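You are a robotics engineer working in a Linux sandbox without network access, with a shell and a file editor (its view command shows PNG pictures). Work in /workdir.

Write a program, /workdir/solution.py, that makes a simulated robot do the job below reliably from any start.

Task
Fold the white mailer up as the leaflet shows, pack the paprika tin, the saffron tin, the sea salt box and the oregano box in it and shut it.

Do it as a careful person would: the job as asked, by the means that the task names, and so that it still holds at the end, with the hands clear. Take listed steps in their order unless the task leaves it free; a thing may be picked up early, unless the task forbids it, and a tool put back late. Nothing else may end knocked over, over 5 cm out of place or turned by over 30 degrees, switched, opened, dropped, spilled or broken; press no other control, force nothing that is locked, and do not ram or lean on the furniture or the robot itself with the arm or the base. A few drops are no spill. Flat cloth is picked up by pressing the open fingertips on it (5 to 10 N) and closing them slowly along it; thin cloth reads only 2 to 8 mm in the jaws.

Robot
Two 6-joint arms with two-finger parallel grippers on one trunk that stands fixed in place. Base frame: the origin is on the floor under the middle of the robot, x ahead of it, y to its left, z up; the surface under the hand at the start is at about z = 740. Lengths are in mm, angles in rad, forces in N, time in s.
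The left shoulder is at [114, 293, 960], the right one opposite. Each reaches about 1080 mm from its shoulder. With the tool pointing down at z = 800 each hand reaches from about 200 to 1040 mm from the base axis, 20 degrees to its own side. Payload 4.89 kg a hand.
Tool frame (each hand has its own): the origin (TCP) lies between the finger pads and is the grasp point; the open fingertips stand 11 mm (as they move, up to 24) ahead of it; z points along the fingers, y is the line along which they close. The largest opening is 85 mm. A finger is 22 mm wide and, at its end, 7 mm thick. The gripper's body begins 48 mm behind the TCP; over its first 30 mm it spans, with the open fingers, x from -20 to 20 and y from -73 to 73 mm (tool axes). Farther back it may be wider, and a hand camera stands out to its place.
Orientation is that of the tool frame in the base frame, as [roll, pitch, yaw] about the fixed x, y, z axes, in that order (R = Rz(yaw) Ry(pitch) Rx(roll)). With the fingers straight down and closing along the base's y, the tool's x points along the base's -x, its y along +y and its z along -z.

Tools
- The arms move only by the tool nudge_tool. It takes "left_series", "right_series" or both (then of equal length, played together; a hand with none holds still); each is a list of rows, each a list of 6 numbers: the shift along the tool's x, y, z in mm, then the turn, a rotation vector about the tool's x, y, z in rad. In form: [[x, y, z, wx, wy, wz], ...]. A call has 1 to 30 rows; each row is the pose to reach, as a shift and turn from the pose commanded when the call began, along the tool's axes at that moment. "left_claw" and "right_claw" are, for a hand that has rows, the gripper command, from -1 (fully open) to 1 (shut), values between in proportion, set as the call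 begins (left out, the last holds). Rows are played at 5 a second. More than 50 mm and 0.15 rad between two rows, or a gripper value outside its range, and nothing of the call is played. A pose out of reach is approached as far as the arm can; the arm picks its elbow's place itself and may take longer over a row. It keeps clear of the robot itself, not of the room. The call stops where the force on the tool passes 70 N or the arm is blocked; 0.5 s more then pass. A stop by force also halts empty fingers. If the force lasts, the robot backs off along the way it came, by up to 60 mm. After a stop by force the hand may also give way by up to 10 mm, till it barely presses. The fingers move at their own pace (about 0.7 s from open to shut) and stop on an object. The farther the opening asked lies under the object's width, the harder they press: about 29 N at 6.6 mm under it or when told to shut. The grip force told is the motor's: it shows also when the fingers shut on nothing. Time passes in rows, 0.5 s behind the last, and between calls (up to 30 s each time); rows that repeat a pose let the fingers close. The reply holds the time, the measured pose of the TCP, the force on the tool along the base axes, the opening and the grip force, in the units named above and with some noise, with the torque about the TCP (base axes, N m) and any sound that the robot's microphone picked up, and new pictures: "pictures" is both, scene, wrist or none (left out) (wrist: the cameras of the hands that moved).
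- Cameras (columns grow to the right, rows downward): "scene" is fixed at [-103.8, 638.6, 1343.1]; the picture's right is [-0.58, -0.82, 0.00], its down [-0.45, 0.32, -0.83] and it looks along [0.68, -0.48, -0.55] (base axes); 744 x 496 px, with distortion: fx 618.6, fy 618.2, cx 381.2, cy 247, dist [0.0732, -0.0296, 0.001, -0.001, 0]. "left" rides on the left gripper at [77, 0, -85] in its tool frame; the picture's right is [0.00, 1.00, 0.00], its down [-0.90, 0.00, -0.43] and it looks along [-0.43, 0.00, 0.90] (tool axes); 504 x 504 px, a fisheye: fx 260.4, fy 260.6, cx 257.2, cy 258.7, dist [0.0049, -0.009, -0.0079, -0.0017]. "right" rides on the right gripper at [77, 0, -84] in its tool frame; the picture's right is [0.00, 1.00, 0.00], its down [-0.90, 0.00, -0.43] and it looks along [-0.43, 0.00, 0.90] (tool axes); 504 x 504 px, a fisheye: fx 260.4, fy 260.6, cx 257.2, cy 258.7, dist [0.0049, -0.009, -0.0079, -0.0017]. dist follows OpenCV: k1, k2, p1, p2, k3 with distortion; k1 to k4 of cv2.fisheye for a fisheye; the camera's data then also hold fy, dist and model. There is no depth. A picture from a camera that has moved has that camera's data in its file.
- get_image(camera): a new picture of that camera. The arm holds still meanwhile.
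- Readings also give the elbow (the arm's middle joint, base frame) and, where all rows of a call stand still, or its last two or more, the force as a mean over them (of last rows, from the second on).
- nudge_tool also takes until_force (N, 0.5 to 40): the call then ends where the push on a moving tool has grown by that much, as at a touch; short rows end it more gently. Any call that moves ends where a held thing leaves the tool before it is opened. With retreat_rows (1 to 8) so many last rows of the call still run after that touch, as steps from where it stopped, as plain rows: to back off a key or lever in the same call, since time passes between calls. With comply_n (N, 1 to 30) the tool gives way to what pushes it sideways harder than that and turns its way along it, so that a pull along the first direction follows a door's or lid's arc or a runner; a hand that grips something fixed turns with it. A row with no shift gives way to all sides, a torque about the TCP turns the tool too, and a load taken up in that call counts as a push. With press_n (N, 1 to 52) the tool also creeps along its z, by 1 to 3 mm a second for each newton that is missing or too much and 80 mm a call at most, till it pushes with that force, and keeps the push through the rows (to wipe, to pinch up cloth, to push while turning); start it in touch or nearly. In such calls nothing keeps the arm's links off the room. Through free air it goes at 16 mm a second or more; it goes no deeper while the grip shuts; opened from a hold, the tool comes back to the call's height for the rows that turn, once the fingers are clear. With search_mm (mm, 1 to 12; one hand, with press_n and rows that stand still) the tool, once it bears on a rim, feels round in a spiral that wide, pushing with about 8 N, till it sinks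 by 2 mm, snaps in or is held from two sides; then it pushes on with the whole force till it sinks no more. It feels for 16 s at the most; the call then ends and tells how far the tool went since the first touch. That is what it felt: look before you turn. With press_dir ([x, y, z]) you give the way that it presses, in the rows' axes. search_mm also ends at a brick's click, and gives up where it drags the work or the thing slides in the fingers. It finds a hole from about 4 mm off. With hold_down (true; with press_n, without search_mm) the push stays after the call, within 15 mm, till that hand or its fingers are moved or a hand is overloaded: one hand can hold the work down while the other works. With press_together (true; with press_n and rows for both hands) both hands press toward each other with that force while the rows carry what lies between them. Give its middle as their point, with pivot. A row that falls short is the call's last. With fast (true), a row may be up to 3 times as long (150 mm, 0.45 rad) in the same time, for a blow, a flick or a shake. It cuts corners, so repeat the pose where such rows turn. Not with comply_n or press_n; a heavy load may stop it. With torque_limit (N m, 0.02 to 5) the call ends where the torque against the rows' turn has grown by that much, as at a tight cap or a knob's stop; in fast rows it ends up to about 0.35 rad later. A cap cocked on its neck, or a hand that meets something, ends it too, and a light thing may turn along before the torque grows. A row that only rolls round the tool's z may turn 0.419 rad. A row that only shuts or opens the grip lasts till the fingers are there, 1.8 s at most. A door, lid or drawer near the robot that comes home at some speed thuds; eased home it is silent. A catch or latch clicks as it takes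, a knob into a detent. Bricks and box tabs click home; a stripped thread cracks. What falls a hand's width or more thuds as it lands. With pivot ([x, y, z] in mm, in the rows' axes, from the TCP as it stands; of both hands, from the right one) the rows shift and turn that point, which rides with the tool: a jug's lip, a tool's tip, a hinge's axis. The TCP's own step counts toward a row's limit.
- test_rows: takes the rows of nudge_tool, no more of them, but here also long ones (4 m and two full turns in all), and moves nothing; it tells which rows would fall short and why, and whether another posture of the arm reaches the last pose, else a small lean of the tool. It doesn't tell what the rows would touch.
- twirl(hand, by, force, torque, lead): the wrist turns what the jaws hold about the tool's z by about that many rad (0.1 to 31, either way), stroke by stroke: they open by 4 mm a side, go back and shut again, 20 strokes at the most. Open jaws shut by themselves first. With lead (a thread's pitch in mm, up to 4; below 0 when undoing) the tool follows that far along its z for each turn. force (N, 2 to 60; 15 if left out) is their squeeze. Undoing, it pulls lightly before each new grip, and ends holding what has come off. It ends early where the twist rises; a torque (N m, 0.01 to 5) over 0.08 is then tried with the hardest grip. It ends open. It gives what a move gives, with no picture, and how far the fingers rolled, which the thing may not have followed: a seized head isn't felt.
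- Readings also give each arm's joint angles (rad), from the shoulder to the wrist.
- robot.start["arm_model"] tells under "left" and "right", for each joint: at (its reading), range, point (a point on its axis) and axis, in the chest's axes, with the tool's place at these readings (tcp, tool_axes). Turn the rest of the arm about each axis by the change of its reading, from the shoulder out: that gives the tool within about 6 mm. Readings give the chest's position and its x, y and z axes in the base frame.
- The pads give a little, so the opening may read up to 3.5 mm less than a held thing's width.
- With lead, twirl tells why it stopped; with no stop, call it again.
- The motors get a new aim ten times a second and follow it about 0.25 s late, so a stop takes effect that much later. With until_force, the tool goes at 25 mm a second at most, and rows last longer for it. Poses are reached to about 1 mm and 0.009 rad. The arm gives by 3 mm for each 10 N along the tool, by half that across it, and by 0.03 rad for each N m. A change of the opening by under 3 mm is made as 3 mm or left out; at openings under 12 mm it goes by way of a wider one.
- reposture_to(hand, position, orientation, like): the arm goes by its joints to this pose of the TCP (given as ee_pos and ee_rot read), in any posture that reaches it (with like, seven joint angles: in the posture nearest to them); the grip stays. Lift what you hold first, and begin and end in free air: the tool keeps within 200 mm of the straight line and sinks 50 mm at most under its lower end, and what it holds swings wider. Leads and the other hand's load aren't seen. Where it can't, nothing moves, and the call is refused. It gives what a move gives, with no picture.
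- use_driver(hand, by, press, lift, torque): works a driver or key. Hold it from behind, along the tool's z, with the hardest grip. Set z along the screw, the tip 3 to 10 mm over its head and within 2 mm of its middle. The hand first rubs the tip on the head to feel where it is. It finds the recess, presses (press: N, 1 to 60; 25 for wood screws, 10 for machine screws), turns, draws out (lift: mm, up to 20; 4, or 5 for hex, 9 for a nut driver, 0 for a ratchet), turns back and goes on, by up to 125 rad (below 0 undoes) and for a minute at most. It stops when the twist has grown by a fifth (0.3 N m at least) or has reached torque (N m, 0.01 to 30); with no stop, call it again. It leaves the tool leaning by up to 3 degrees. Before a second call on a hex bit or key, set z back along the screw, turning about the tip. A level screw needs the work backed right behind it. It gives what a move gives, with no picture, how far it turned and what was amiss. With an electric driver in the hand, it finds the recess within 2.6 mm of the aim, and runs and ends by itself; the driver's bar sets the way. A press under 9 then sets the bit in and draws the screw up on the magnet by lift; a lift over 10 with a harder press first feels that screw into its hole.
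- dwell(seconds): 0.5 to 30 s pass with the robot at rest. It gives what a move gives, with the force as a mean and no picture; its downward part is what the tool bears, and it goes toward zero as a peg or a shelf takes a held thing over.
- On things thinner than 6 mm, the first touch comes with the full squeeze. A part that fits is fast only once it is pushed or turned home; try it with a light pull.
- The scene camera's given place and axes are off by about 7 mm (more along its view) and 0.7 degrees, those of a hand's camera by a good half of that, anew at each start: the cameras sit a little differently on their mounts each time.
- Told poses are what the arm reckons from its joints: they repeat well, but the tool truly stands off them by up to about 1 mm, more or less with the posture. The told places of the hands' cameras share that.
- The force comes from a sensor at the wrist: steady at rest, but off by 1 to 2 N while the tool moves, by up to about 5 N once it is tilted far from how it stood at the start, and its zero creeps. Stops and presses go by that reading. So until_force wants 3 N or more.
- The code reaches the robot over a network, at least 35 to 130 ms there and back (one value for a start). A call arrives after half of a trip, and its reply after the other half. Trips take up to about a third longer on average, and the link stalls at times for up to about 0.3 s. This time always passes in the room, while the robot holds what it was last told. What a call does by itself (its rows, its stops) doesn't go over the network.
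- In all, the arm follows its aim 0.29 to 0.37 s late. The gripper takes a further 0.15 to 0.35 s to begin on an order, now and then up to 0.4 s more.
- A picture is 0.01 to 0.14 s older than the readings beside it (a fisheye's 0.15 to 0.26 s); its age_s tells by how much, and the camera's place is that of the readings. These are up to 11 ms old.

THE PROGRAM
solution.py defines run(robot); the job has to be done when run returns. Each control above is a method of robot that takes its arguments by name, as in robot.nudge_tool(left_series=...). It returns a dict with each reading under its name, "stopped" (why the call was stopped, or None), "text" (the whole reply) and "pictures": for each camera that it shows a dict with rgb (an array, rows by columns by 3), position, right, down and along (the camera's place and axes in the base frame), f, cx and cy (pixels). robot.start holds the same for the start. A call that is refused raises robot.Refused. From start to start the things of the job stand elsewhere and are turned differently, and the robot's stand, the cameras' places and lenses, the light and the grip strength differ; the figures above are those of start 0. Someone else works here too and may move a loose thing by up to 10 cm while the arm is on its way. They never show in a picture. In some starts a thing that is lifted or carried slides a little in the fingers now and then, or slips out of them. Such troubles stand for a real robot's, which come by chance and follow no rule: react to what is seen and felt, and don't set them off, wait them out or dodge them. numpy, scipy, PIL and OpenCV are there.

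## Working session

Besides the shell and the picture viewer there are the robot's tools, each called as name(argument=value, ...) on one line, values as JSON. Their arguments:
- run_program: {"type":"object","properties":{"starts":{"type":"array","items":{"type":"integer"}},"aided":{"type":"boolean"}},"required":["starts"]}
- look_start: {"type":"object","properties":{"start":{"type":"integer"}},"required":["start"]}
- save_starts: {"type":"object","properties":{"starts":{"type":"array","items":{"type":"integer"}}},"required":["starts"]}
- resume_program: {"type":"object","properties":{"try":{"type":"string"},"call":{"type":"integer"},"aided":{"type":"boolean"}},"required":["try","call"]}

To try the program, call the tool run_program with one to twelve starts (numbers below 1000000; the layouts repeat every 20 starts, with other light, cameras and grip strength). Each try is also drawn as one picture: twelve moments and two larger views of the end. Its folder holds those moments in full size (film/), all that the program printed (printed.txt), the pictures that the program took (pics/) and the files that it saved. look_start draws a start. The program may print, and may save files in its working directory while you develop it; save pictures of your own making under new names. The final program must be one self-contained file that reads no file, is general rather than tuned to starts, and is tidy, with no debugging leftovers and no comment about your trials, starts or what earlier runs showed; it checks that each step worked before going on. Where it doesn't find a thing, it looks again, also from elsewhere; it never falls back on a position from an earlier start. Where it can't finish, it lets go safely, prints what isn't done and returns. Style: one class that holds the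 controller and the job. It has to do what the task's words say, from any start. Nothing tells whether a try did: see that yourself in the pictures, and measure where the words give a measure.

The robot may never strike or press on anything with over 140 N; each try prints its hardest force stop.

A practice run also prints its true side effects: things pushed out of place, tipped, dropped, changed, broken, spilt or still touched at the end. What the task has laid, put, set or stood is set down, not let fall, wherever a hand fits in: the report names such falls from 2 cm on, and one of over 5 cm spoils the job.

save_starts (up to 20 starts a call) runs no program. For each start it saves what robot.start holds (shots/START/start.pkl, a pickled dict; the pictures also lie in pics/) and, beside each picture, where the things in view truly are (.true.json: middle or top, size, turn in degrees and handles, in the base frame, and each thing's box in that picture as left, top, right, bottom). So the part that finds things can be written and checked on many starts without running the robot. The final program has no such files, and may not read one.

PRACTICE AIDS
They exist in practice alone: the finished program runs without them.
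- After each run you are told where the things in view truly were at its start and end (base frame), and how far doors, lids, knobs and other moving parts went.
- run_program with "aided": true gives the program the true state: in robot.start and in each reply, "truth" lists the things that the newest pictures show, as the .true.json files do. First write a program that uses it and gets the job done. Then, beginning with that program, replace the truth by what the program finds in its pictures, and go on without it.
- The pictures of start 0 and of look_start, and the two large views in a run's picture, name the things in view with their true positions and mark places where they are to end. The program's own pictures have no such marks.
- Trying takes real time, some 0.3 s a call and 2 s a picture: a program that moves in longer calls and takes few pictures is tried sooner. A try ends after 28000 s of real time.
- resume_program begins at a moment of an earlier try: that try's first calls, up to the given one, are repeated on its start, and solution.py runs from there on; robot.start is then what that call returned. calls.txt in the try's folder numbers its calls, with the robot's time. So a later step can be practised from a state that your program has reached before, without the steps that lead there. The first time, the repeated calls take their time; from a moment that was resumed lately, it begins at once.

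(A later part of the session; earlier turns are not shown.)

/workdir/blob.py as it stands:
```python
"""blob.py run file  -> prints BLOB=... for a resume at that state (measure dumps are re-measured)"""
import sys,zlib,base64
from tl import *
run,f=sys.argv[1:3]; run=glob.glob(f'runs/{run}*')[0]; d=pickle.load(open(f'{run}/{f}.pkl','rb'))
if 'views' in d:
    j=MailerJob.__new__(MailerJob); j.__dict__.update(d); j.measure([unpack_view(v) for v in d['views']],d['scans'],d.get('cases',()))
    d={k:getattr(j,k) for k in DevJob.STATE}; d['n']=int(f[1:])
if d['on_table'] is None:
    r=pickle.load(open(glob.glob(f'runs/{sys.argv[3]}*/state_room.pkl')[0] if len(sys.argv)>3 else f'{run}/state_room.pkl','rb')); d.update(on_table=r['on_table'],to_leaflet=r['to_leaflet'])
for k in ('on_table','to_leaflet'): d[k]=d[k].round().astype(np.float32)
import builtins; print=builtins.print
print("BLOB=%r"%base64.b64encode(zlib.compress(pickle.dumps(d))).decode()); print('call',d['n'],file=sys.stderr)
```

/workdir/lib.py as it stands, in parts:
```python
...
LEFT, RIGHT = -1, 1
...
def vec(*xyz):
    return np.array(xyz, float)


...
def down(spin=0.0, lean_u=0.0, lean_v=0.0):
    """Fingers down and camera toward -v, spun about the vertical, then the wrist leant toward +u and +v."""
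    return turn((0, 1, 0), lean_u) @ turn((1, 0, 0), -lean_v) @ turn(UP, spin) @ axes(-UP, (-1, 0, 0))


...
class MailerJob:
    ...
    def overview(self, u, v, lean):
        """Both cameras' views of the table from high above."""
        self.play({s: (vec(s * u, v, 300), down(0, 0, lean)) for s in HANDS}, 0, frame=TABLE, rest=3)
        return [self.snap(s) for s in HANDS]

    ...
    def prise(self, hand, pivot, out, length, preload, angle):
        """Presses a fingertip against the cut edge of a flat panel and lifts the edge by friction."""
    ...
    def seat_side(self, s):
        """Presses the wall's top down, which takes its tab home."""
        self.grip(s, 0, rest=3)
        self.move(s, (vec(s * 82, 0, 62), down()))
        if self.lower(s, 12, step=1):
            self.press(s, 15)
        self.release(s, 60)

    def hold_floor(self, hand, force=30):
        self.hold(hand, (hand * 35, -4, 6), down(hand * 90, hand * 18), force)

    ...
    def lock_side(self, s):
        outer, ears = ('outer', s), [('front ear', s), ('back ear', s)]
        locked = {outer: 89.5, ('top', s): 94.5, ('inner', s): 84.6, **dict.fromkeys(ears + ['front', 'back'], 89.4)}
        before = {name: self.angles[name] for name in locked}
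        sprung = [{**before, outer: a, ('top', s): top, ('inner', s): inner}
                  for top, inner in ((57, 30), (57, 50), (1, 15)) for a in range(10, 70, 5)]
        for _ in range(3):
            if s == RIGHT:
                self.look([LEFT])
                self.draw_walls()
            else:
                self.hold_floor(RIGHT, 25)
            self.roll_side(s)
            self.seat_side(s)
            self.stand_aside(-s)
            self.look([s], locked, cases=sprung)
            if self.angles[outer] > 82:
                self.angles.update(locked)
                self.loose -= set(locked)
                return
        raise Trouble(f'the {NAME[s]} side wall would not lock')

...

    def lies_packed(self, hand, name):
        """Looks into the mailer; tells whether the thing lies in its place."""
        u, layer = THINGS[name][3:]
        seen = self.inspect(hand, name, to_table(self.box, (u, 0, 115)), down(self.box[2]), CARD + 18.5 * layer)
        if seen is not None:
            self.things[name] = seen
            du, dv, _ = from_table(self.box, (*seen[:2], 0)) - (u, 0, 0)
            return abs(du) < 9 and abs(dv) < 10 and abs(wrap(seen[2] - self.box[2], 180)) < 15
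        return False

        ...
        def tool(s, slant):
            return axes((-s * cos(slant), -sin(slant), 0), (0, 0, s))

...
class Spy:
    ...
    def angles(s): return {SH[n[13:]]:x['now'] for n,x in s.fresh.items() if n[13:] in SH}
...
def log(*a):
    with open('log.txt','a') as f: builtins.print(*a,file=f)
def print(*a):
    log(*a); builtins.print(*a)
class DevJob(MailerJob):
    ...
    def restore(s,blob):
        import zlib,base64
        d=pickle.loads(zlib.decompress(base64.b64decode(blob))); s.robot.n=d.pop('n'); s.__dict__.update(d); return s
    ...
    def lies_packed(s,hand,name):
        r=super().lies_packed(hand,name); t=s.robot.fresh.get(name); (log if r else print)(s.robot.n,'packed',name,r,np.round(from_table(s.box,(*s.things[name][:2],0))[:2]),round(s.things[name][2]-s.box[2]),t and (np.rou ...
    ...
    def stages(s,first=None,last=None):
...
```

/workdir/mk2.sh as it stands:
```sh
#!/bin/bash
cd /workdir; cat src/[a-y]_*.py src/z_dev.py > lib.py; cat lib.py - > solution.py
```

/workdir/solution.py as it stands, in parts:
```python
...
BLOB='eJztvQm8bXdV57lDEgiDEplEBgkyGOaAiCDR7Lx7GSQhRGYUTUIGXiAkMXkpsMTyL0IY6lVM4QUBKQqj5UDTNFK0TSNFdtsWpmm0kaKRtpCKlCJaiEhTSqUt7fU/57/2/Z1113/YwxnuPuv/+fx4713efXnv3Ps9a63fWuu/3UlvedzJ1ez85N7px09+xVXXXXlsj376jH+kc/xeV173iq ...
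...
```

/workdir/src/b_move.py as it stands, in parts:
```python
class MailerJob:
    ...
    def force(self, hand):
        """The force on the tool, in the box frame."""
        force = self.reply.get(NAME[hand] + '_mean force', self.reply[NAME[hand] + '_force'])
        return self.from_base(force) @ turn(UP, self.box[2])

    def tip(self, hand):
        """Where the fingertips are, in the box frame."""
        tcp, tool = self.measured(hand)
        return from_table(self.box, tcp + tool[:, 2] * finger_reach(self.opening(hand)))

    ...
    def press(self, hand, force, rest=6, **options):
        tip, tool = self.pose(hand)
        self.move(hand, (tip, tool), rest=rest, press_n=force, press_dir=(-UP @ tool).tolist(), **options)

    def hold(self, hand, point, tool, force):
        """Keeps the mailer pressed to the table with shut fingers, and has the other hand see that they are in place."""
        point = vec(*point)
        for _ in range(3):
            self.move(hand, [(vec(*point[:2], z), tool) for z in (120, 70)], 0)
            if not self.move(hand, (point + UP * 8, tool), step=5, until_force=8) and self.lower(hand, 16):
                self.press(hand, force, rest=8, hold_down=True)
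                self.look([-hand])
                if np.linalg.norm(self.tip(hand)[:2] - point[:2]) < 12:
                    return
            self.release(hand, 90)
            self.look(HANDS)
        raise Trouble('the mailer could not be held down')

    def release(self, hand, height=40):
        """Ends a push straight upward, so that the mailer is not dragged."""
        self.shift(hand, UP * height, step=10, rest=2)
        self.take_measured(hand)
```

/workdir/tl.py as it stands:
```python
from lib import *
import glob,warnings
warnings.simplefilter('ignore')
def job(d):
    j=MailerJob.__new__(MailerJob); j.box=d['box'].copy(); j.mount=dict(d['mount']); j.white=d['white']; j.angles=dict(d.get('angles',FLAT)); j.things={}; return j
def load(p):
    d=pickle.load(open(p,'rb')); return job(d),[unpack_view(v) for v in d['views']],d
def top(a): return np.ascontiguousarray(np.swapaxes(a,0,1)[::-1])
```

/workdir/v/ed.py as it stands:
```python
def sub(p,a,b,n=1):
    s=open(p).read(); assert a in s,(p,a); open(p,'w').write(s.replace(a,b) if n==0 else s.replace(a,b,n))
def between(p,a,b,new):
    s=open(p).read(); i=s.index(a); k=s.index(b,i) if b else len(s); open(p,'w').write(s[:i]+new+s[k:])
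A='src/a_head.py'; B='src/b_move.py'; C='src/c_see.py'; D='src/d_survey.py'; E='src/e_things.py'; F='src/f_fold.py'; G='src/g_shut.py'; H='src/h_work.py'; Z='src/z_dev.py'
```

```bash
cd /workdir && python3 - <<'EOF'
exec(open('v/ed.py').read())
sub(F,'''        """Presses the wall's top down, which takes its tab home."""''','''        """Presses the wall's top down, which takes its tab home. Tells whether the top is then at its proper height."""''')
sub(F,"""            self.press(s, 15)
        self.release(s, 60)
""","""            self.press(s, 15)
        level = abs(self.tip(s)[2] - 55) < 1.3
        self.release(s, 60)
        return level
""")
sub(F,"""        for _ in range(3):
            if s == RIGHT:""","""        clicks = self.clicks
        for attempt in range(4):
            if s == RIGHT:""")
sub(F,"""            self.seat_side(s)
""","""            level = self.seat_side(s)
""")
sub(F,"""            if self.angles[outer] > 82:
""","""            if self.angles[outer] > 82 and (self.clicks > clicks or level and attempt > 0):
""")
sub(Z,"    def lies_packed(","    def seat_side(s,h):\n        r=super().seat_side(h); (log if r else print)(s.robot.n,'seat level',r); return r\n    def lies_packed(")
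EOF
./mk2.sh <<'EOF'
def run(robot): DevJob(robot).stages()
EOF
python3 reach.py "[(0,v,0) for v in (575,590,605)]"
```

```text
(0, 575, 0) {}
(0, 590, 0) {'crank_backr': '0 el0.44 m0.41j2 s0.64'}
(0, 605, 0) {'crank_backr': '0 el0.23 m0.19j2 s0.64', 'tuckl': '0 el0.43 m0.39j2 s0.91'}
```

run_program(starts=[2,7,8,0,1,3], aided=true)

```text
start 2: the program ran to its end; ended at 932 s after 423 calls; force stops 0; side effects: none; picture: runs/066_start2/film.png
truly, at the start (base frame, mm): white mailer middle [476.0, -63.0, 741.0], turned -147.0 degrees; paprika tin middle [609.0, 169.0, 749.0], turned -75.0 degrees; white mailer inside top [478.0, -66.0, 743.0], turned -147.0 degrees; saffron tin middle [421.0, -370.0, 748.0], turned -19.0 degrees; sea salt box middle [375.0, -235.0, 749.0], turned -10.0 degrees; oregano box middle [341.0, 177.0, 749.0], turned -5.0 degrees; white mailer right lid wing middle [479.0, -245.0, 741.0], turned to 0.0 degrees (shut 90.0, open 0.0); white mailer lid middle [559.0, -193.0, 741.0], turned to -0.0 degrees (shut 90.0, open 0.0); white mailer tuck flap middle [598.0, -254.0, 741.0], turned to -0.0 degrees (shut 90.0, open 0.0); white mailer right back ear middle [427.0, -185.0, 741.0], turned to 0.0 degrees (shut 90.0, open 0.0); white mailer back wall middle [518.0, -129.0, 741.0], turned to -0.0 degrees (shut 90.0, open 0.0); white mailer left lid wing middle [641.0, -142.0, 741.0], turned to 0.0 degrees (shut 90.0, open 0.0); white mailer right outer wall middle [379.0, -125.0, 741.0], turned to -0.0 degrees (shut 90.0, open 0.0); white mailer right wall top middle [354.0, -141.0, 741.0], turned to 0.0 degrees (shut 90.0, open 0.0); white mailer left inner wall middle [623.0, 31.0, 741.0], turned to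 -0.0 degrees (shut 90.0, open 0.0); white mailer right inner wall middle [330.0, -156.0, 741.0], turned to 0.0 degrees (shut 90.0, open 0.0)
truly, at the end (base frame, mm): white mailer right wall top middle [468.0, -85.0, 794.0], turned to 94.9 degrees (shut 90.0, open 0.0); white mailer left wall top middle [471.0, 85.0, 794.0], turned to 94.6 degrees (shut 90.0, open 0.0); white mailer lid middle [470.0, 0.0, 792.0], turned to 91.3 degrees (shut 90.0, open 0.0); white mailer right lid wing middle [469.0, -74.0, 773.0], turned to 97.9 degrees (shut 90.0, open 0.0); white mailer left lid wing middle [471.0, 74.0, 773.0], turned to 99.3 degrees (shut 90.0, open 0.0); white mailer right inner wall middle [468.0, -81.0, 768.0], turned to 84.3 degrees (shut 90.0, open 0.0); white mailer left inner wall middle [471.0, 81.0, 768.0], turned to 84.6 degrees (shut 90.0, open 0.0); white mailer right outer wall middle [468.0, -88.0, 768.0], turned to 89.5 degrees (shut 90.0, open 0.0); white mailer left outer wall middle [471.0, 89.0, 768.0], turned to 89.5 degrees (shut 90.0, open 0.0); white mailer front wall middle [418.0, 1.0, 768.0], turned to 89.2 degrees (shut 90.0, open 0.0); white mailer tuck flap middle [421.0, 1.0, 767.0], turned to 88.2 degrees (shut 90.0, open 0.0); white mailer back wall middle [521.0, -1.0, 768.0], turned to 91.3 degrees (shut 90.0, open 0.0); mailer leaflet middle [830.0, -77.0, 873.0], turned -103.0 degrees
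truly, parts that move: white mailer right lid wing turns from 90 (shut) to 0 (open) degrees: 0 at the start, -0.1 to 171 on the way, 97.9 at the end; white mailer lid turns from 90 (shut) to 0 (open) degrees: -0 at the start, -52.7 to 91.3 on the way, 91.3 at the end; white mailer tuck flap turns from 90 (shut) to 0 (open) degrees: -0 at the start, -0.3 to 115 on the way, 88.2 at the end; white mailer right back ear turns from 90 (shut) to 0 (open) degrees: 0 at the start, -11.6 to 143.2 on the way, 89.4 at the end; white mailer back wall turns from 90 (shut) to 0 (open) degrees: -0 at the start, -0 to 132 on the way, 91.3 at the end; white mailer left lid wing turns from 90 (shut) to 0 (open) degrees: 0 at the start, -0.3 to 172 on the way, 99.3 at the end; white mailer right outer wall turns from 90 (shut) to 0 (open) degrees: -0 at the start, -0 to 90.5 on the way, 89.5 at the end; white mailer right wall top turns from 90 (shut) to 0 (open) degrees: 0 at the start, 0 to 98.7 on the way, 94.9 at the end
=survey:18 =room:102 =front:119 =back:151 =sides:222 =lock:296 =pack:367 =shut:423

start 7: the program ran to its end; ended at 888 s after 398 calls; force stops 0; side effects: none; picture: runs/066_start7/film.png
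truly, at the start (base frame, mm): white mailer middle [652.0, 24.0, 741.0], turned -99.0 degrees; paprika tin middle [540.0, 337.0, 749.0], turned 152.0 degrees; white mailer inside top [656.0, 23.0, 743.0], turned -99.0 degrees; saffron tin middle [654.0, -232.0, 748.0], turned -51.0 degrees; sea salt box middle [507.0, -342.0, 749.0], turned -172.0 degrees; oregano box middle [683.0, 389.0, 749.0], turned 119.0 degrees; white mailer right inner wall middle [626.0, -148.0, 741.0], turned to -0.0 degrees (shut 90.0, open 0.0); white mailer right wall top middle [631.0, -119.0, 741.0], turned to -0.0 degrees (shut 90.0, open 0.0); white mailer right outer wall middle [635.0, -90.0, 741.0], turned to -0.0 degrees (shut 90.0, open 0.0); white mailer right back ear middle [712.0, -93.0, 741.0], turned to 0.0 degrees (shut 90.0, open 0.0); white mailer right front ear middle [561.0, -71.0, 741.0], turned to -0.0 degrees (shut 90.0, open 0.0); white mailer right lid wing middle [791.0, -94.0, 741.0], turned to 0.0 degrees (shut 90.0, open 0.0); white mailer left inner wall middle [678.0, 196.0, 741.0], turned to -0.0 degrees (shut 90.0, open 0.0); white mailer left front ear middle [593.0, 142.0, 741.0], turned to -0.0 degrees (shut 90.0, open 0.0); white mailer left wall top middle [674.0, 167.0, 741.0], turned to -0.0 degrees (shut 90.0, open 0.0); white mailer left outer wall middle [669.0, 138.0, 741.0], turned to -0.0 degrees (shut 90.0, open 0.0)
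truly, at the end (base frame, mm): white mailer left wall top middle [572.0, 86.0, 794.0], turned to 94.6 degrees (shut 90.0, open 0.0); white mailer right wall top middle [573.0, -84.0, 794.0], turned to 94.9 degrees (shut 90.0, open 0.0); white mailer lid middle [573.0, 1.0, 792.0], turned to 91.4 degrees (shut 90.0, open 0.0); white mailer left lid wing middle [573.0, 77.0, 773.0], turned to 93.2 degrees (shut 90.0, open 0.0); white mailer right lid wing middle [574.0, -75.0, 773.0], turned to 94.6 degrees (shut 90.0, open 0.0); white mailer left inner wall middle [572.0, 82.0, 768.0], turned to 84.6 degrees (shut 90.0, open 0.0); white mailer right inner wall middle [573.0, -81.0, 768.0], turned to 84.3 degrees (shut 90.0, open 0.0); white mailer left outer wall middle [572.0, 89.0, 768.0], turned to 89.5 degrees (shut 90.0, open 0.0); white mailer right outer wall middle [573.0, -88.0, 768.0], turned to 89.5 degrees (shut 90.0, open 0.0); white mailer front wall middle [521.0, 0.0, 768.0], turned to 89.3 degrees (shut 90.0, open 0.0); white mailer tuck flap middle [524.0, 1.0, 767.0], turned to 88.1 degrees (shut 90.0, open 0.0); white mailer back wall middle [624.0, 1.0, 768.0], turned to 91.2 degrees (shut 90.0, open 0.0)
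truly, parts that move: white mailer right inner wall turns from 90 (shut) to 0 (open) degrees: -0 at the start, -0 to 109.4 on the way, 84.3 at the end; white mailer right wall top turns from 90 (shut) to 0 (open) degrees: -0 at the start, -0 to 98.9 on the way, 94.9 at the end; white mailer right outer wall turns from 90 (shut) to 0 (open) degrees: -0 at the start, -0.1 to 90.5 on the way, 89.5 at the end; white mailer right back ear turns from 90 (shut) to 0 (open) degrees: 0 at the start, -11.6 to 143.6 on the way, 89.4 at the end; white mailer right front ear turns from 90 (shut) to 0 (open) degrees: -0 at the start, -0 to 148.6 on the way, 89.4 at the end; white mailer right lid wing turns from 90 (shut) to 0 (open) degrees: 0 at the start, 0 to 171.2 on the way, 94.6 at the end; white mailer left inner wall turns from 90 (shut) to 0 (open) degrees: -0 at the start, -0 to 109.1 on the way, 84.6 at the end; white mailer left front ear turns from 90 (shut) to 0 (open) degrees: -0 at the start, -0 to 147.5 on the way, 89.4 at the end
=survey:18 =room:78 =front:95 =back:127 =sides:198 =lock:273 =pack:341 =shut:398

start 8: the program ran to its end; ended at 686 s after 320 calls; force stops 0; side effects: none; picture: runs/066_start8/film.png
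truly, at the start (base frame, mm): white mailer middle [484.0, -50.0, 741.0], turned -131.0 degrees; paprika tin middle [327.0, 63.0, 749.0], turned 48.0 degrees; white mailer inside top [487.0, -53.0, 743.0], turned -131.0 degrees; saffron tin middle [309.0, -327.0, 748.0], turned -10.0 degrees; sea salt box middle [321.0, -240.0, 749.0], turned 108.0 degrees; oregano box middle [398.0, 167.0, 749.0], turned 46.0 degrees; white mailer right lid wing middle [537.0, -225.0, 741.0], turned to 0.0 degrees (shut 90.0, open 0.0); white mailer right back ear middle [471.0, -181.0, 741.0], turned to 0.0 degrees (shut 90.0, open 0.0); white mailer tuck flap middle [655.0, -200.0, 741.0], turned to -0.0 degrees (shut 90.0, open 0.0); white mailer lid middle [600.0, -152.0, 741.0], turned to -0.0 degrees (shut 90.0, open 0.0); white mailer right inner wall middle [369.0, -181.0, 741.0], turned to -0.0 degrees (shut 90.0, open 0.0); white mailer right wall top middle [388.0, -159.0, 741.0], turned to -0.0 degrees (shut 90.0, open 0.0); white mailer right outer wall middle [408.0, -137.0, 741.0], turned to -0.0 degrees (shut 90.0, open 0.0); white mailer left front ear middle [497.0, 81.0, 741.0], turned to -0.0 degrees (shut 90.0, open 0.0); white mailer back wall middle [543.0, -102.0, 741.0], turned to -0.0 degrees (shut 90.0, open 0.0); white mailer left inner wall middle [599.0, 80.0, 741.0], turned to -0.0 degrees (shut 90.0, open 0.0)
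truly, at the end (base frame, mm): white mailer middle [449.0, -1.0, 741.0], turned -90.0 degrees; paprika tin middle [448.0, 24.0, 752.0], turned 0.0 degrees; white mailer inside top [453.0, -1.0, 743.0], turned -90.0 degrees; saffron tin middle [309.0, -327.0, 748.0], turned -10.0 degrees; sea salt box middle [350.0, -424.0, 749.0], turned 180.0 degrees; oregano box middle [304.0, 203.0, 749.0], turned 0.0 degrees; white mailer left lid wing middle [527.0, 95.0, 838.0], turned to 0.0 degrees (shut 90.0, open 0.0); white mailer left wall top middle [449.0, 84.0, 794.0], turned to 94.8 degrees (shut 90.0, open 0.0); white mailer tuck flap middle [563.0, -2.0, 901.0], turned to -0.0 degrees (shut 90.0, open 0.0); white mailer left outer wall middle [449.0, 87.0, 768.0], turned to 89.5 degrees (shut 90.0, open 0.0); white mailer left inner wall middle [449.0, 80.0, 768.0], turned to 84.4 degrees (shut 90.0, open 0.0); white mailer lid middle [526.0, -1.0, 838.0], turned to -29.3 degrees (shut 90.0, open 0.0); white mailer front wall middle [397.0, -1.0, 768.0], turned to 89.3 degrees (shut 90.0, open 0.0); white mailer right wall top middle [449.0, -86.0, 794.0], turned to 94.7 degrees (shut 90.0, open 0.0); white mailer back wall middle [501.0, -1.0, 768.0], turned to 89.2 degrees (shut 90.0, open 0.0); white mailer right lid wing middle [526.0, -98.0, 838.0], turned to 0.0 degrees (shut 90.0, open 0.0)
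truly, parts that move: white mailer right lid wing turns from 90 (shut) to 0 (open) degrees: 0 at the start, 0 to 0 on the way, 0 at the end; white mailer right back ear turns from 90 (shut) to 0 (open) degrees: 0 at the start, -11.9 to 143.6 on the way, 89.4 at the end; white mailer tuck flap turns from 90 (shut) to 0 (open) degrees: -0 at the start, -0 to -0 on the way, -0 at the end; white mailer lid turns from 90 (shut) to 0 (open) degrees: -0 at the start, -54.4 to -0 on the way, -29.3 at the end; white mailer right inner wall turns from 90 (shut) to 0 (open) degrees: -0 at the start, -0 to 109.7 on the way, 84.5 at the end; white mailer right wall top turns from 90 (shut) to 0 (open) degrees: -0 at the start, -0 to 97.6 on the way, 94.7 at the end; white mailer right outer wall turns from 90 (shut) to 0 (open) degrees: -0 at the start, -0.1 to 90.5 on the way, 89.5 at the end; white mailer left front ear turns from 90 (shut) to 0 (open) degrees: -0 at the start, -0 to 147 on the way, 89.4 at the end
=survey:18 =room:78 85 fold_front/stand_up/prise OFF right 7.1 [ 13. -95.  37.] [  6. -22.  14.]
=front:94 =back:125 =sides:195 =lock:269 278 pack_all/pack/put_in/carry STOP stopped in row 8 (left hand): the held thing left the tool; the commanded pose is now the measured o
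287 packed paprika tin False [-309. -124.] 0 (array([-260.,  -53.,    9.]), -2)
FAILED 313 ["right hand out of reach, approached as far as the arm can: row 4 (row 4: the arm would meet the robot's body; short by 5.0 mm and 0.0 rad)"] the arm was stopped: a pose was out of reach
{'Lw': 0, 'Lt': 95, 'RFe': 89, 'Ro': 90, 'Rt': 95, 'LFe': 89, 'T': 0, 'Lo': 90, 'Ri': 84, 'Li': 84, 'LBe': 89, 'lid': -29, 'Rw': 0, 'F': 89}

start 0: the program ran to its end; ended at 834 s after 379 calls; force stops 0; side effects: none; picture: runs/066_start0/film.png
truly, at the start (base frame, mm): white mailer middle [468.0, 108.0, 741.0], turned -96.0 degrees; paprika tin middle [585.0, 433.0, 749.0], turned -142.0 degrees; white mailer inside top [472.0, 107.0, 743.0], turned -96.0 degrees; saffron tin middle [560.0, -94.0, 748.0], turned -84.0 degrees; sea salt box middle [543.0, -170.0, 749.0], turned 179.0 degrees; oregano box middle [397.0, 443.0, 749.0], turned 154.0 degrees; white mailer left inner wall middle [488.0, 281.0, 741.0], turned to -0.0 degrees (shut 90.0, open 0.0); white mailer left wall top middle [484.0, 252.0, 741.0], turned to -0.0 degrees (shut 90.0, open 0.0); white mailer right back ear middle [532.0, -7.0, 741.0], turned to 0.0 degrees (shut 90.0, open 0.0); white mailer right lid wing middle [612.0, -5.0, 741.0], turned to 0.0 degrees (shut 90.0, open 0.0); white mailer left outer wall middle [481.0, 222.0, 741.0], turned to -0.0 degrees (shut 90.0, open 0.0); white mailer left front ear middle [404.0, 223.0, 741.0], turned to -0.0 degrees (shut 90.0, open 0.0); white mailer right outer wall middle [455.0, -6.0, 741.0], turned to -0.0 degrees (shut 90.0, open 0.0); white mailer right wall top middle [452.0, -36.0, 741.0], turned to -0.0 degrees (shut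 90.0, open 0.0); white mailer right inner wall middle [449.0, -65.0, 741.0], turned to -0.0 degrees (shut 90.0, open 0.0); white mailer back wall middle [546.0, 99.0, 741.0], turned to -0.0 degrees (shut 90.0, open 0.0)
truly, at the end (base frame, mm): white mailer left wall top middle [460.0, 86.0, 794.0], turned to 94.2 degrees (shut 90.0, open 0.0); white mailer right wall top middle [464.0, -84.0, 794.0], turned to 94.9 degrees (shut 90.0, open 0.0); white mailer lid middle [462.0, 1.0, 792.0], turned to 91.4 degrees (shut 90.0, open 0.0); white mailer left lid wing middle [461.0, 77.0, 773.0], turned to 93.1 degrees (shut 90.0, open 0.0); white mailer right lid wing middle [464.0, -75.0, 773.0], turned to 93.4 degrees (shut 90.0, open 0.0); white mailer left inner wall middle [460.0, 83.0, 768.0], turned to 85.0 degrees (shut 90.0, open 0.0); white mailer left outer wall middle [460.0, 90.0, 768.0], turned to 89.5 degrees (shut 90.0, open 0.0); white mailer right inner wall middle [463.0, -80.0, 768.0], turned to 84.3 degrees (shut 90.0, open 0.0); white mailer right outer wall middle [464.0, -87.0, 768.0], turned to 89.5 degrees (shut 90.0, open 0.0); white mailer front wall middle [410.0, 0.0, 768.0], turned to 89.2 degrees (shut 90.0, open 0.0); white mailer tuck flap middle [413.0, 0.0, 767.0], turned to 88.0 degrees (shut 90.0, open 0.0); white mailer back wall middle [513.0, 2.0, 768.0], turned to 91.2 degrees (shut 90.0, open 0.0); mailer leaflet middle [815.0, 172.0, 873.0], turned -84.0 degrees
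truly, parts that move: white mailer left inner wall turns from 90 (shut) to 0 (open) degrees: -0 at the start, -0 to 99.9 on the way, 85 at the end; white mailer left wall top turns from 90 (shut) to 0 (open) degrees: -0 at the start, -0 to 98.4 on the way, 94.2 at the end; white mailer right back ear turns from 90 (shut) to 0 (open) degrees: 0 at the start, -11.7 to 146.6 on the way, 89.4 at the end; white mailer right lid wing turns from 90 (shut) to 0 (open) degrees: 0 at the start, 0 to 172 on the way, 93.4 at the end; white mailer left outer wall turns from 90 (shut) to 0 (open) degrees: -0 at the start, -0.1 to 90.5 on the way, 89.5 at the end; white mailer left front ear turns from 90 (shut) to 0 (open) degrees: -0 at the start, -0 to 147.2 on the way, 89.4 at the end; white mailer right outer wall turns from 90 (shut) to 0 (open) degrees: -0 at the start, -0.1 to 90.5 on the way, 89.5 at the end; white mailer right wall top turns from 90 (shut) to 0 (open) degrees: -0 at the start, -0 to 98.6 on the way, 94.9 at the end
=survey:18 =room:65 =front:80 =back:111 =sides:180 =lock:256 =pack:324 =shut:379

start 1: the program ran to its end; ended at 868 s after 390 calls; force stops 0; side effects: none; picture: runs/066_start1/film.png
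truly, at the start (base frame, mm): white mailer middle [505.0, 11.0, 741.0], turned -162.0 degrees; paprika tin middle [454.0, 182.0, 749.0], turned 133.0 degrees; white mailer inside top [507.0, 7.0, 743.0], turned -162.0 degrees; saffron tin middle [396.0, -352.0, 748.0], turned 56.0 degrees; sea salt box middle [549.0, -394.0, 749.0], turned 104.0 degrees; oregano box middle [587.0, 233.0, 749.0], turned -4.0 degrees; white mailer left front ear middle [583.0, 118.0, 741.0], turned to -0.0 degrees (shut 90.0, open 0.0); white mailer left inner wall middle [670.0, 66.0, 741.0], turned to -0.0 degrees (shut 90.0, open 0.0); white mailer left wall top middle [643.0, 57.0, 741.0], turned to -0.0 degrees (shut 90.0, open 0.0); white mailer left outer wall middle [615.0, 47.0, 741.0], turned to -0.0 degrees (shut 90.0, open 0.0); white mailer tuck flap middle [577.0, -204.0, 741.0], turned to -0.0 degrees (shut 90.0, open 0.0); white mailer front wall middle [481.0, 85.0, 741.0], turned to 0.0 degrees (shut 90.0, open 0.0); white mailer left back ear middle [631.0, -28.0, 741.0], turned to 0.0 degrees (shut 90.0, open 0.0); white mailer lid middle [554.0, -136.0, 741.0], turned to -0.0 degrees (shut 90.0, open 0.0); white mailer left lid wing middle [645.0, -106.0, 741.0], turned to 0.0 degrees (shut 90.0, open 0.0); mailer leaflet middle [898.0, -110.0, 873.0], turned -87.0 degrees
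truly, at the end (base frame, mm): white mailer right wall top middle [522.0, -84.0, 794.0], turned to 94.9 degrees (shut 90.0, open 0.0); white mailer left wall top middle [519.0, 86.0, 794.0], turned to 94.6 degrees (shut 90.0, open 0.0); white mailer lid middle [521.0, 1.0, 792.0], turned to 91.3 degrees (shut 90.0, open 0.0); white mailer right lid wing middle [522.0, -75.0, 773.0], turned to 94.3 degrees (shut 90.0, open 0.0); white mailer left lid wing middle [520.0, 77.0, 773.0], turned to 93.8 degrees (shut 90.0, open 0.0); white mailer right inner wall middle [522.0, -81.0, 768.0], turned to 84.3 degrees (shut 90.0, open 0.0); white mailer left inner wall middle [519.0, 82.0, 768.0], turned to 84.6 degrees (shut 90.0, open 0.0); white mailer right outer wall middle [522.0, -88.0, 768.0], turned to 89.5 degrees (shut 90.0, open 0.0); white mailer left outer wall middle [519.0, 89.0, 768.0], turned to 89.5 degrees (shut 90.0, open 0.0); white mailer front wall middle [468.0, 0.0, 768.0], turned to 89.2 degrees (shut 90.0, open 0.0); white mailer tuck flap middle [471.0, 0.0, 767.0], turned to 88.2 degrees (shut 90.0, open 0.0); white mailer back wall middle [571.0, 2.0, 768.0], turned to 91.3 degrees (shut 90.0, open 0.0); mailer leaflet middle [898.0, -110.0, 873.0], turned -87.0 degrees
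truly, parts that move: white mailer left front ear turns from 90 (shut) to 0 (open) degrees: -0 at the start, -0 to 146.7 on the way, 89.4 at the end; white mailer left inner wall turns from 90 (shut) to 0 (open) degrees: -0 at the start, -0 to 109.2 on the way, 84.6 at the end; white mailer left wall top turns from 90 (shut) to 0 (open) degrees: -0 at the start, -0 to 98.5 on the way, 94.6 at the end; white mailer left outer wall turns from 90 (shut) to 0 (open) degrees: -0 at the start, -0.1 to 90.5 on the way, 89.5 at the end; white mailer tuck flap turns from 90 (shut) to 0 (open) degrees: -0 at the start, -0 to 118 on the way, 88.2 at the end; white mailer front wall turns from 90 (shut) to 0 (open) degrees: 0 at the start, 0 to 132.3 on the way, 89.2 at the end; white mailer left back ear turns from 90 (shut) to 0 (open) degrees: 0 at the start, 0 to 145 on the way, 89.4 at the end; white mailer lid turns from 90 (shut) to 0 (open) degrees: -0 at the start, -54.7 to 91.3 on the way, 91.3 at the end
=survey:18 =room:78 =front:93 =back:124 =sides:193 =lock:267 =pack:335 =shut:390

start 3: the program ran to its end; ended at 187 s after 86 calls; force stops 1, the hardest at 70 N; side effects: none; picture: runs/066_start3/film.png
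truly, at the start (base frame, mm): white mailer middle [526.0, -101.0, 741.0], turned 52.0 degrees; paprika tin middle [316.0, 283.0, 749.0], turned 40.0 degrees; white mailer inside top [522.0, -98.0, 743.0], turned 52.0 degrees; saffron tin middle [347.0, -370.0, 748.0], turned -82.0 degrees; sea salt box middle [472.0, -383.0, 749.0], turned 75.0 degrees; oregano box middle [538.0, 238.0, 749.0], turned -67.0 degrees; white mailer left front ear middle [521.0, -233.0, 741.0], turned to -0.0 degrees (shut 90.0, open 0.0); white mailer left wall top middle [437.0, -216.0, 741.0], turned to -0.0 degrees (shut 90.0, open 0.0); white mailer left inner wall middle [419.0, -239.0, 741.0], turned to -0.0 degrees (shut 90.0, open 0.0); white mailer left outer wall middle [455.0, -192.0, 741.0], turned to -0.0 degrees (shut 90.0, open 0.0); white mailer front wall middle [587.0, -148.0, 741.0], turned to 0.0 degrees (shut 90.0, open 0.0); white mailer right inner wall middle [632.0, 37.0, 741.0], turned to -0.0 degrees (shut 90.0, open 0.0); white mailer right wall top middle [614.0, 14.0, 741.0], turned to -0.0 degrees (shut 90.0, open 0.0); white mailer right back ear middle [530.0, 31.0, 741.0], turned to 0.0 degrees (shut 90.0, open 0.0); white mailer left back ear middle [399.0, -139.0, 741.0], turned to 0.0 degrees (shut 90.0, open 0.0); white mailer right lid wing middle [461.0, 70.0, 741.0], turned to 0.0 degrees (shut 90.0, open 0.0)
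truly, at the end (base frame, mm): white mailer middle [464.0, 0.0, 742.0], turned -89.0 degrees; paprika tin middle [316.0, 283.0, 749.0], turned 40.0 degrees; white mailer inside top [468.0, 0.0, 743.0], turned -89.0 degrees; saffron tin middle [347.0, -370.0, 748.0], turned -82.0 degrees; sea salt box middle [520.0, -467.0, 749.0], turned 86.0 degrees; oregano box middle [567.0, 263.0, 749.0], turned 0.0 degrees; white mailer back wall middle [542.0, 1.0, 742.0], turned to 0.0 degrees (shut 90.0, open 0.0); white mailer front wall middle [386.0, -1.0, 742.0], turned to 0.1 degrees (shut 90.0, open 0.0); white mailer left outer wall middle [462.0, 115.0, 742.0], turned to 0.2 degrees (shut 90.0, open 0.0); white mailer left back ear middle [538.0, 109.0, 742.0], turned to 0.2 degrees (shut 90.0, open 0.0); white mailer right front ear middle [389.0, -108.0, 742.0], turned to 0.3 degrees (shut 90.0, open 0.0); white mailer right outer wall middle [466.0, -115.0, 742.0], turned to 0.4 degrees (shut 90.0, open 0.0); white mailer right back ear middle [542.0, -106.0, 742.0], turned to 0.3 degrees (shut 90.0, open 0.0); white mailer lid middle [618.0, 3.0, 742.0], turned to -0.0 degrees (shut 90.0, open 0.0); white mailer left front ear middle [385.0, 106.0, 742.0], turned to 0.9 degrees (shut 90.0, open 0.0); white mailer left wall top middle [461.0, 145.0, 742.0], turned to 0.3 degrees (shut 90.0, open 0.0)
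truly, parts that move: white mailer left front ear turns from 90 (shut) to 0 (open) degrees: -0 at the start, -0 to 0.9 on the way, 0.9 at the end; white mailer left wall top turns from 90 (shut) to 0 (open) degrees: -0 at the start, -0 to 0.4 on the way, 0.3 at the end; white mailer left inner wall turns from 90 (shut) to 0 (open) degrees: -0 at the start, -0 to 0.3 on the way, 0.3 at the end; white mailer left outer wall turns from 90 (shut) to 0 (open) degrees: -0 at the start, -0 to 0.3 on the way, 0.2 at the end; white mailer front wall turns from 90 (shut) to 0 (open) degrees: 0 at the start, 0 to 0.1 on the way, 0.1 at the end; white mailer right inner wall turns from 90 (shut) to 0 (open) degrees: -0 at the start, -0 to -0 on the way, -0 at the end; white mailer right wall top turns from 90 (shut) to 0 (open) degrees: -0 at the start, -0 to -0 on the way, 0 at the end; white mailer right back ear turns from 90 (shut) to 0 (open) degrees: 0 at the start, 0 to 0.3 on the way, 0.3 at the end
=survey:18 27 make_room/park pick sea salt box False [382. 472.  75.] 58.0
=room:76 FAILED 79 [] the arm was stopped: stopped in row 7 (left hand): the force on the tool passed its limit at 70 N (the readings are from after the stop); the commanded pose is now the measured one
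{'F': 0, 'B': 0, 'RFe': 0, 'Lo': 0, 'LBe': 0, 'LFe': 1, 'Ro': 0, 'RBe': 0, 'Lt': 0, 'lid': 0}
```

```bash
cd /workdir; cat runs/066_start3/log.txt; tail -22 runs/066_start8/log.txt; grep -h "seat level\|click" runs/066*/log.txt | head -30; ls runs/066_start3/pics | tail -8
```

```text
== survey call 18 t=18 real=30
27 make_room/park pick sea salt box False [382. 472.  75.] 58.0
35 make_room/park pick oregano box True [-237.  538.  -67.] 39.2
42 make_room/review q=1.00 box=101,525,142
52 slide [101. 525. 142.] [ 81. 482.  71.] moved
55 make_room/review q=1.00 box=79,481,73
65 slide [ 79. 481.  73.] [  0. 460.   0.] moved
68 make_room/review q=1.00 box=1,458,1
76 make_room/pin_blank/hold q=0.95 box=1,459,1
== room call 76 t=159 real=151
FAILED 79 [] the arm was stopped: stopped in row 7 (left hand): the force on the tool passed its limit at 70 N (the readings are from after the stop); the commanded pose is now the measured one
{'F': 0, 'B': 0, 'RFe': 0, 'Lo': 0, 'LBe': 0, 'LFe': 1, 'Ro': 0, 'RBe': 0, 'Lt': 0, 'lid': 0}
177 fold_sides/fold_ears q=0.88 box=0,449,-1 LBe=79 LFe=82
186 fold_sides/lift_side q=0.87 box=1,449,-0 Li=10
193 fold_sides/lift_side q=0.90 box=0,449,-0 Lo=44 Li=16
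== sides call 195 t=456 real=595
198 lock_sides/lock_side q=0.94 box=1,448,-0
211 k_sides/lock_side/draw_walls q=0.85 box=1,448,-0 F=86 B=86 Lo=30 Ro=36
229 t_side/seat_side/lower/shift heard: click
231 seat level True
236 lock_sides/lock_side q=0.86 box=1,448,-0 Ro=88 RBe=89 RFe=90
243 es/lock_side/hold_floor/hold q=0.71 box=1,448,-1 lid=-32
262 t_side/seat_side/lower/shift heard: click
264 seat level True
269 lock_sides/lock_side q=0.83 box=1,449,-0 lid=-29 Lo=89 LBe=89 LFe=89
== lock call 269 t=600 real=783
277 pack_all/pack pick paprika tin True [-308.  327.    0.] 39.9
278 pack_all/pack/put_in/carry STOP stopped in row 8 (left hand): the held thing left the tool; the commanded pose is now the measured o
287 packed paprika tin False [-309. -124.] 0 (array([-260.,  -53.,    9.]), -2)
298 pack_all/pack pick paprika tin True [-260.  400.    0.] 39.9
300 pack_all/pack/put_in/glance q=0.88 box=0,448,-0
307 packed paprika tin True [-27.   1.] 0 (array([-25.,  -1.,  12.]), 0)
FAILED 313 ["right hand out of reach, approached as far as the arm can: row 4 (row 4: the arm would meet the robot's body; short by 5.0 mm and 0.0 rad)"] the arm was stopped: a pose was out of reach
{'Lw': 0, 'Lt': 95, 'RFe': 89, 'Ro': 90, 'Rt': 95, 'LFe': 89, 'T': 0, 'Lo': 90, 'Ri': 84, 'Li': 84, 'LBe': 89, 'lid': -29, 'Rw': 0, 'F': 89}
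209 ck_sides/lock_side/roll_side heard: click
218 seat level True
243 ck_sides/lock_side/roll_side heard: click
251 seat level True
228 t_side/seat_side/lower/shift heard: click
230 seat level True
260 t_side/seat_side/lower/shift heard: click
262 seat level True
255 ock_side/seat_side/seat_side heard: click
258 seat level True
289 t_side/seat_side/lower/shift heard: click
291 seat level True
233 t_side/seat_side/lower/shift heard: click
235 seat level True
266 t_side/seat_side/lower/shift heard: click
268 seat level True
229 t_side/seat_side/lower/shift heard: click
231 seat level True
262 t_side/seat_side/lower/shift heard: click
264 seat level True
098_right.json
098_right.png
103_scene.json
103_scene.png
104_left.json
104_left.png
105_right.json
105_right.png
```

```bash
cd /workdir && sed -n 74,86p runs/066_start3/calls.txt; ls runs/066_start3/pics | tail -6; cat mont.py; ls runs/066_start3/film
```

```text
74 159.4 s nudge_tool
75 159.6 s get_image
76 159.7 s get_image
77 164.5 s nudge_tool
78 167.1 s nudge_tool
79 169.0 s nudge_tool
80 169.2 s get_image
81 169.3 s get_image
82 169.5 s get_image
83 172.1 s nudge_tool
84 177.7 s nudge_tool
85 180.7 s nudge_tool
86 186.5 s nudge_tool
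103_scene.json
103_scene.png
104_left.json
104_left.png
105_right.json
105_right.png
import sys,cv2,numpy as np,glob,os
# usage: mont.py out cols scale files...
out,cols,sc=sys.argv[1],int(sys.argv[2]),float(sys.argv[3]); fs=sys.argv[4:]
ims=[]
for f in fs:
    im=cv2.imread(f); im=cv2.resize(im,None,fx=sc,fy=sc,interpolation=cv2.INTER_CUBIC if sc>1 else cv2.INTER_AREA)
    cv2.putText(im,os.path.basename(f),(3,14),0,0.45,(0,255,255),1); ims.append(im)
H=max(i.shape[0] for i in ims);W=max(i.shape[1] for i in ims)
rows=(len(ims)+cols-1)//cols
M=np.zeros((rows*H,cols*W,3),np.uint8)
for k,i in enumerate(ims): M[k//cols*H:k//cols*H+i.shape[0],k%cols*W:k%cols*W+i.shape[1]]=i
cv2.imwrite(out,M)
00_0s.png
01_12s.png
02_32s.png
03_45s.png
04_59s.png
05_80s.png
06_93s.png
07_111s.png
08_129s.png
09_144s.png
10_169s.png
11_187s.png
```

View /workdir/runs/066_start3/pics/103_scene.png

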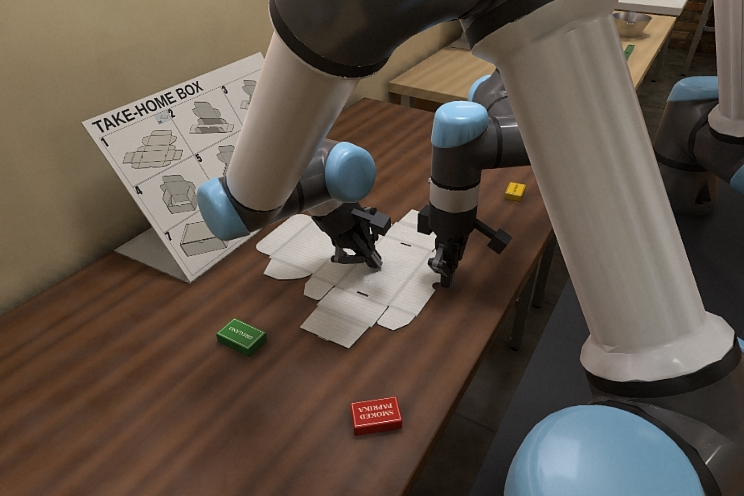

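```bash
cd /workdir && python3 blob.py 066_start3 state_room > v/blob; (cat v/blob; cat <<EOF
def run(robot):
    j=DevJob(robot).restore(BLOB); j.trace=('prise',); j.peek=()
    P=j.play
    def play(*a,**k):
        try: return P(*a,**k)
        finally: print('    L',np.round(j.force(LEFT),1),np.round(j.tip(LEFT),1),'R',np.round(j.force(RIGHT),1),np.round(j.tip(RIGHT),1))
    j.play=play
    try: j.prise(RIGHT,(12,-51.5),(0,-1),53.2,20,50)
    except Trouble as t: print(t, j.reply['text'][:900])
EOF
) | ./mk2.sh
```

```text
call 76
```

resume_program(try="066_start3", call=76, aided=true)

```text
start 3: the program ran to its end; ended at 179 s after 8 calls; force stops 0; side effects: kit box is still touched; picture: runs/067_start3/film.png
truly, at the start (base frame, mm): white mailer middle [526.0, -101.0, 741.0], turned 52.0 degrees; paprika tin middle [316.0, 283.0, 749.0], turned 40.0 degrees; white mailer inside top [522.0, -98.0, 743.0], turned 52.0 degrees; saffron tin middle [347.0, -370.0, 748.0], turned -82.0 degrees; sea salt box middle [472.0, -383.0, 749.0], turned 75.0 degrees; oregano box middle [538.0, 238.0, 749.0], turned -67.0 degrees; white mailer left front ear middle [521.0, -233.0, 741.0], turned to -0.0 degrees (shut 90.0, open 0.0); white mailer left wall top middle [437.0, -216.0, 741.0], turned to -0.0 degrees (shut 90.0, open 0.0); white mailer left inner wall middle [419.0, -239.0, 741.0], turned to -0.0 degrees (shut 90.0, open 0.0); white mailer left outer wall middle [455.0, -192.0, 741.0], turned to -0.0 degrees (shut 90.0, open 0.0); white mailer front wall middle [587.0, -148.0, 741.0], turned to 0.0 degrees (shut 90.0, open 0.0); white mailer right inner wall middle [632.0, 37.0, 741.0], turned to -0.0 degrees (shut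 90.0, open 0.0); white mailer right wall top middle [614.0, 14.0, 741.0], turned to -0.0 degrees (shut 90.0, open 0.0); white mailer right back ear middle [530.0, 31.0, 741.0], turned to 0.0 degrees (shut 90.0, open 0.0); white mailer left back ear middle [399.0, -139.0, 741.0], turned to 0.0 degrees (shut 90.0, open 0.0); white mailer right lid wing middle [461.0, 70.0, 741.0], turned to 0.0 degrees (shut 90.0, open 0.0)
truly, at the end (base frame, mm): white mailer middle [466.0, -2.0, 741.0], turned -89.0 degrees; paprika tin middle [316.0, 283.0, 749.0], turned 40.0 degrees; white mailer inside top [470.0, -1.0, 743.0], turned -89.0 degrees; saffron tin middle [347.0, -370.0, 748.0], turned -82.0 degrees; sea salt box middle [520.0, -467.0, 749.0], turned 86.0 degrees; oregano box middle [567.0, 263.0, 749.0], turned 0.0 degrees; white mailer back wall middle [544.0, 0.0, 741.0], turned to 0.1 degrees (shut 90.0, open 0.0); white mailer front wall middle [389.0, -3.0, 750.0], turned to 18.3 degrees (shut 90.0, open 0.0); white mailer left outer wall middle [464.0, 113.0, 742.0], turned to 0.1 degrees (shut 90.0, open 0.0); white mailer left back ear middle [540.0, 107.0, 742.0], turned to 0.1 degrees (shut 90.0, open 0.0); white mailer right front ear middle [392.0, -110.0, 749.0], turned to 0.0 degrees (shut 90.0, open 0.0); white mailer right outer wall middle [468.0, -116.0, 742.0], turned to 0.0 degrees (shut 90.0, open 0.0); white mailer right back ear middle [544.0, -107.0, 742.0], turned to 0.0 degrees (shut 90.0, open 0.0); white mailer left front ear middle [388.0, 104.0, 750.0], turned to 0.7 degrees (shut 90.0, open 0.0); white mailer lid middle [620.0, 1.0, 742.0], turned to -0.0 degrees (shut 90.0, open 0.0); white mailer left wall top middle [463.0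, 143.0, 742.0], turned to 0.4 degrees (shut 90.0, open 0.0)
truly, parts that move: white mailer left front ear turns from 90 (shut) to 0 (open) degrees: -0 at the start, -0 to 0.8 on the way, 0.7 at the end; white mailer left wall top turns from 90 (shut) to 0 (open) degrees: -0 at the start, -0 to 0.4 on the way, 0.4 at the end; white mailer left inner wall turns from 90 (shut) to 0 (open) degrees: -0 at the start, -0 to 0.3 on the way, 0.3 at the end; white mailer left outer wall turns from 90 (shut) to 0 (open) degrees: -0 at the start, -0 to 0.3 on the way, 0.1 at the end; white mailer front wall turns from 90 (shut) to 0 (open) degrees: 0 at the start, 0 to 43.9 on the way, 18.3 at the end; white mailer right inner wall turns from 90 (shut) to 0 (open) degrees: -0 at the start, -0 to -0 on the way, -0 at the end; white mailer right wall top turns from 90 (shut) to 0 (open) degrees: -0 at the start, -0 to -0 on the way, 0 at the end; white mailer right back ear turns from 90 (shut) to 0 (open) degrees: 0 at the start, 0 to 0 on the way, 0 at the end
   77 prise/play r 12.2,-120.2,4.7 F -0.3,-0.2,0.1 w0
    L [-4.7 -9.8 41.2] [-5.3 13.4  6.1] R [-0.3 -0.2  0.1] [  12.2 -120.2    4.7]
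   78 wer/shift/play r 11.9,-120.3,-0.6 F 0.5,-0.0,2.1 w0
    L [-4.6 -9.4 40.8] [-5.2 13.5  6.1] R [ 0.5 -0.   2.1] [  11.9 -120.3   -0.6]
   79 prise/play r 12.6,-113.1,-0.4 F 1.1,-16.0,6.1 w0
    L [-3.5 -2.7 38. ] [-4.8 16.2  6. ] R [  1.1 -16.    6.1] [  12.6 -113.1   -0.4]
   80 ise/shift/play r 12.7,-112.6,-0.4 F 1.2,-17.2,6.3 w0
    L [-3.6 -1.4 38.1] [-4.7 16.6  6. ] R [  1.2 -17.2   6.3] [  12.7 -112.6   -0.4]
   81 ise/shift/play r 12.7,-112.2,-0.3 F 1.0,-18.0,6.4 w0
    L [-4.2 -1.4 40.1] [-5.1 17.   5.9] R [  1.  -18.    6.4] [  12.7 -112.2   -0.3]
   82 ise/shift/play r 12.7,-111.8,-0.2 F 2.4,-19.6,7.1 w0
    L [-4.1 -0.3 39.7] [-5.1 17.3  5.9] R [  2.4 -19.6   7.1] [  12.7 -111.8   -0.2]
   83 prise/play r 13.4,-95.1,36.4 F 4.9,-22.9,13.9 w0
83 prise/play OFF right 7.4 [ 13. -95.  36.] [  5. -23.  14.]
    L [-4.3  4.3 40.6] [-4.9 19.9  6. ] R [  4.9 -22.9  14. ] [ 13.4 -95.1  36.4]
   84 prise/play r 11.9,-119.1,31.1 F 0.1,-0.2,-0.9 w0
    L [-4.4  3.  41.8] [-4.9 19.9  5.9] R [ 0.1 -0.2 -0.9] [  11.9 -119.1   31.1]
```

```bash
cd /workdir && ./mk2.sh <<'EOF'
import re
def run(robot):
    j=DevJob(robot); h=RIGHT
    j.overview(300,480,0)
    spins=list(range(-120,121,20)); first=True
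    for z in (8,190):
      print('z',z,spins)
      for v in (240,270,300,330,360):
        line=[]
        for u in (0,100,200,280,340,400,460,520,600):
            p0,r0=j.tcp[h],j.tool[h]
            poses=[(vec(u,v,190),down(-120))]+[(vec(u,v,z+14),down(a)) for a in spins]
            rows=[np.r_[r0.T@(p-p0),Rotation.from_matrix(r0.T@r).as_rotvec()].tolist() for p,r in poses]
            rep=robot.test_rows(right_series=rows); t=rep['text']
            log(u,v,z,t[:700])
            if first and 'short' in t: print(rep.keys(),t[:900]); first=False
EOF
```

```text
(no output)
```

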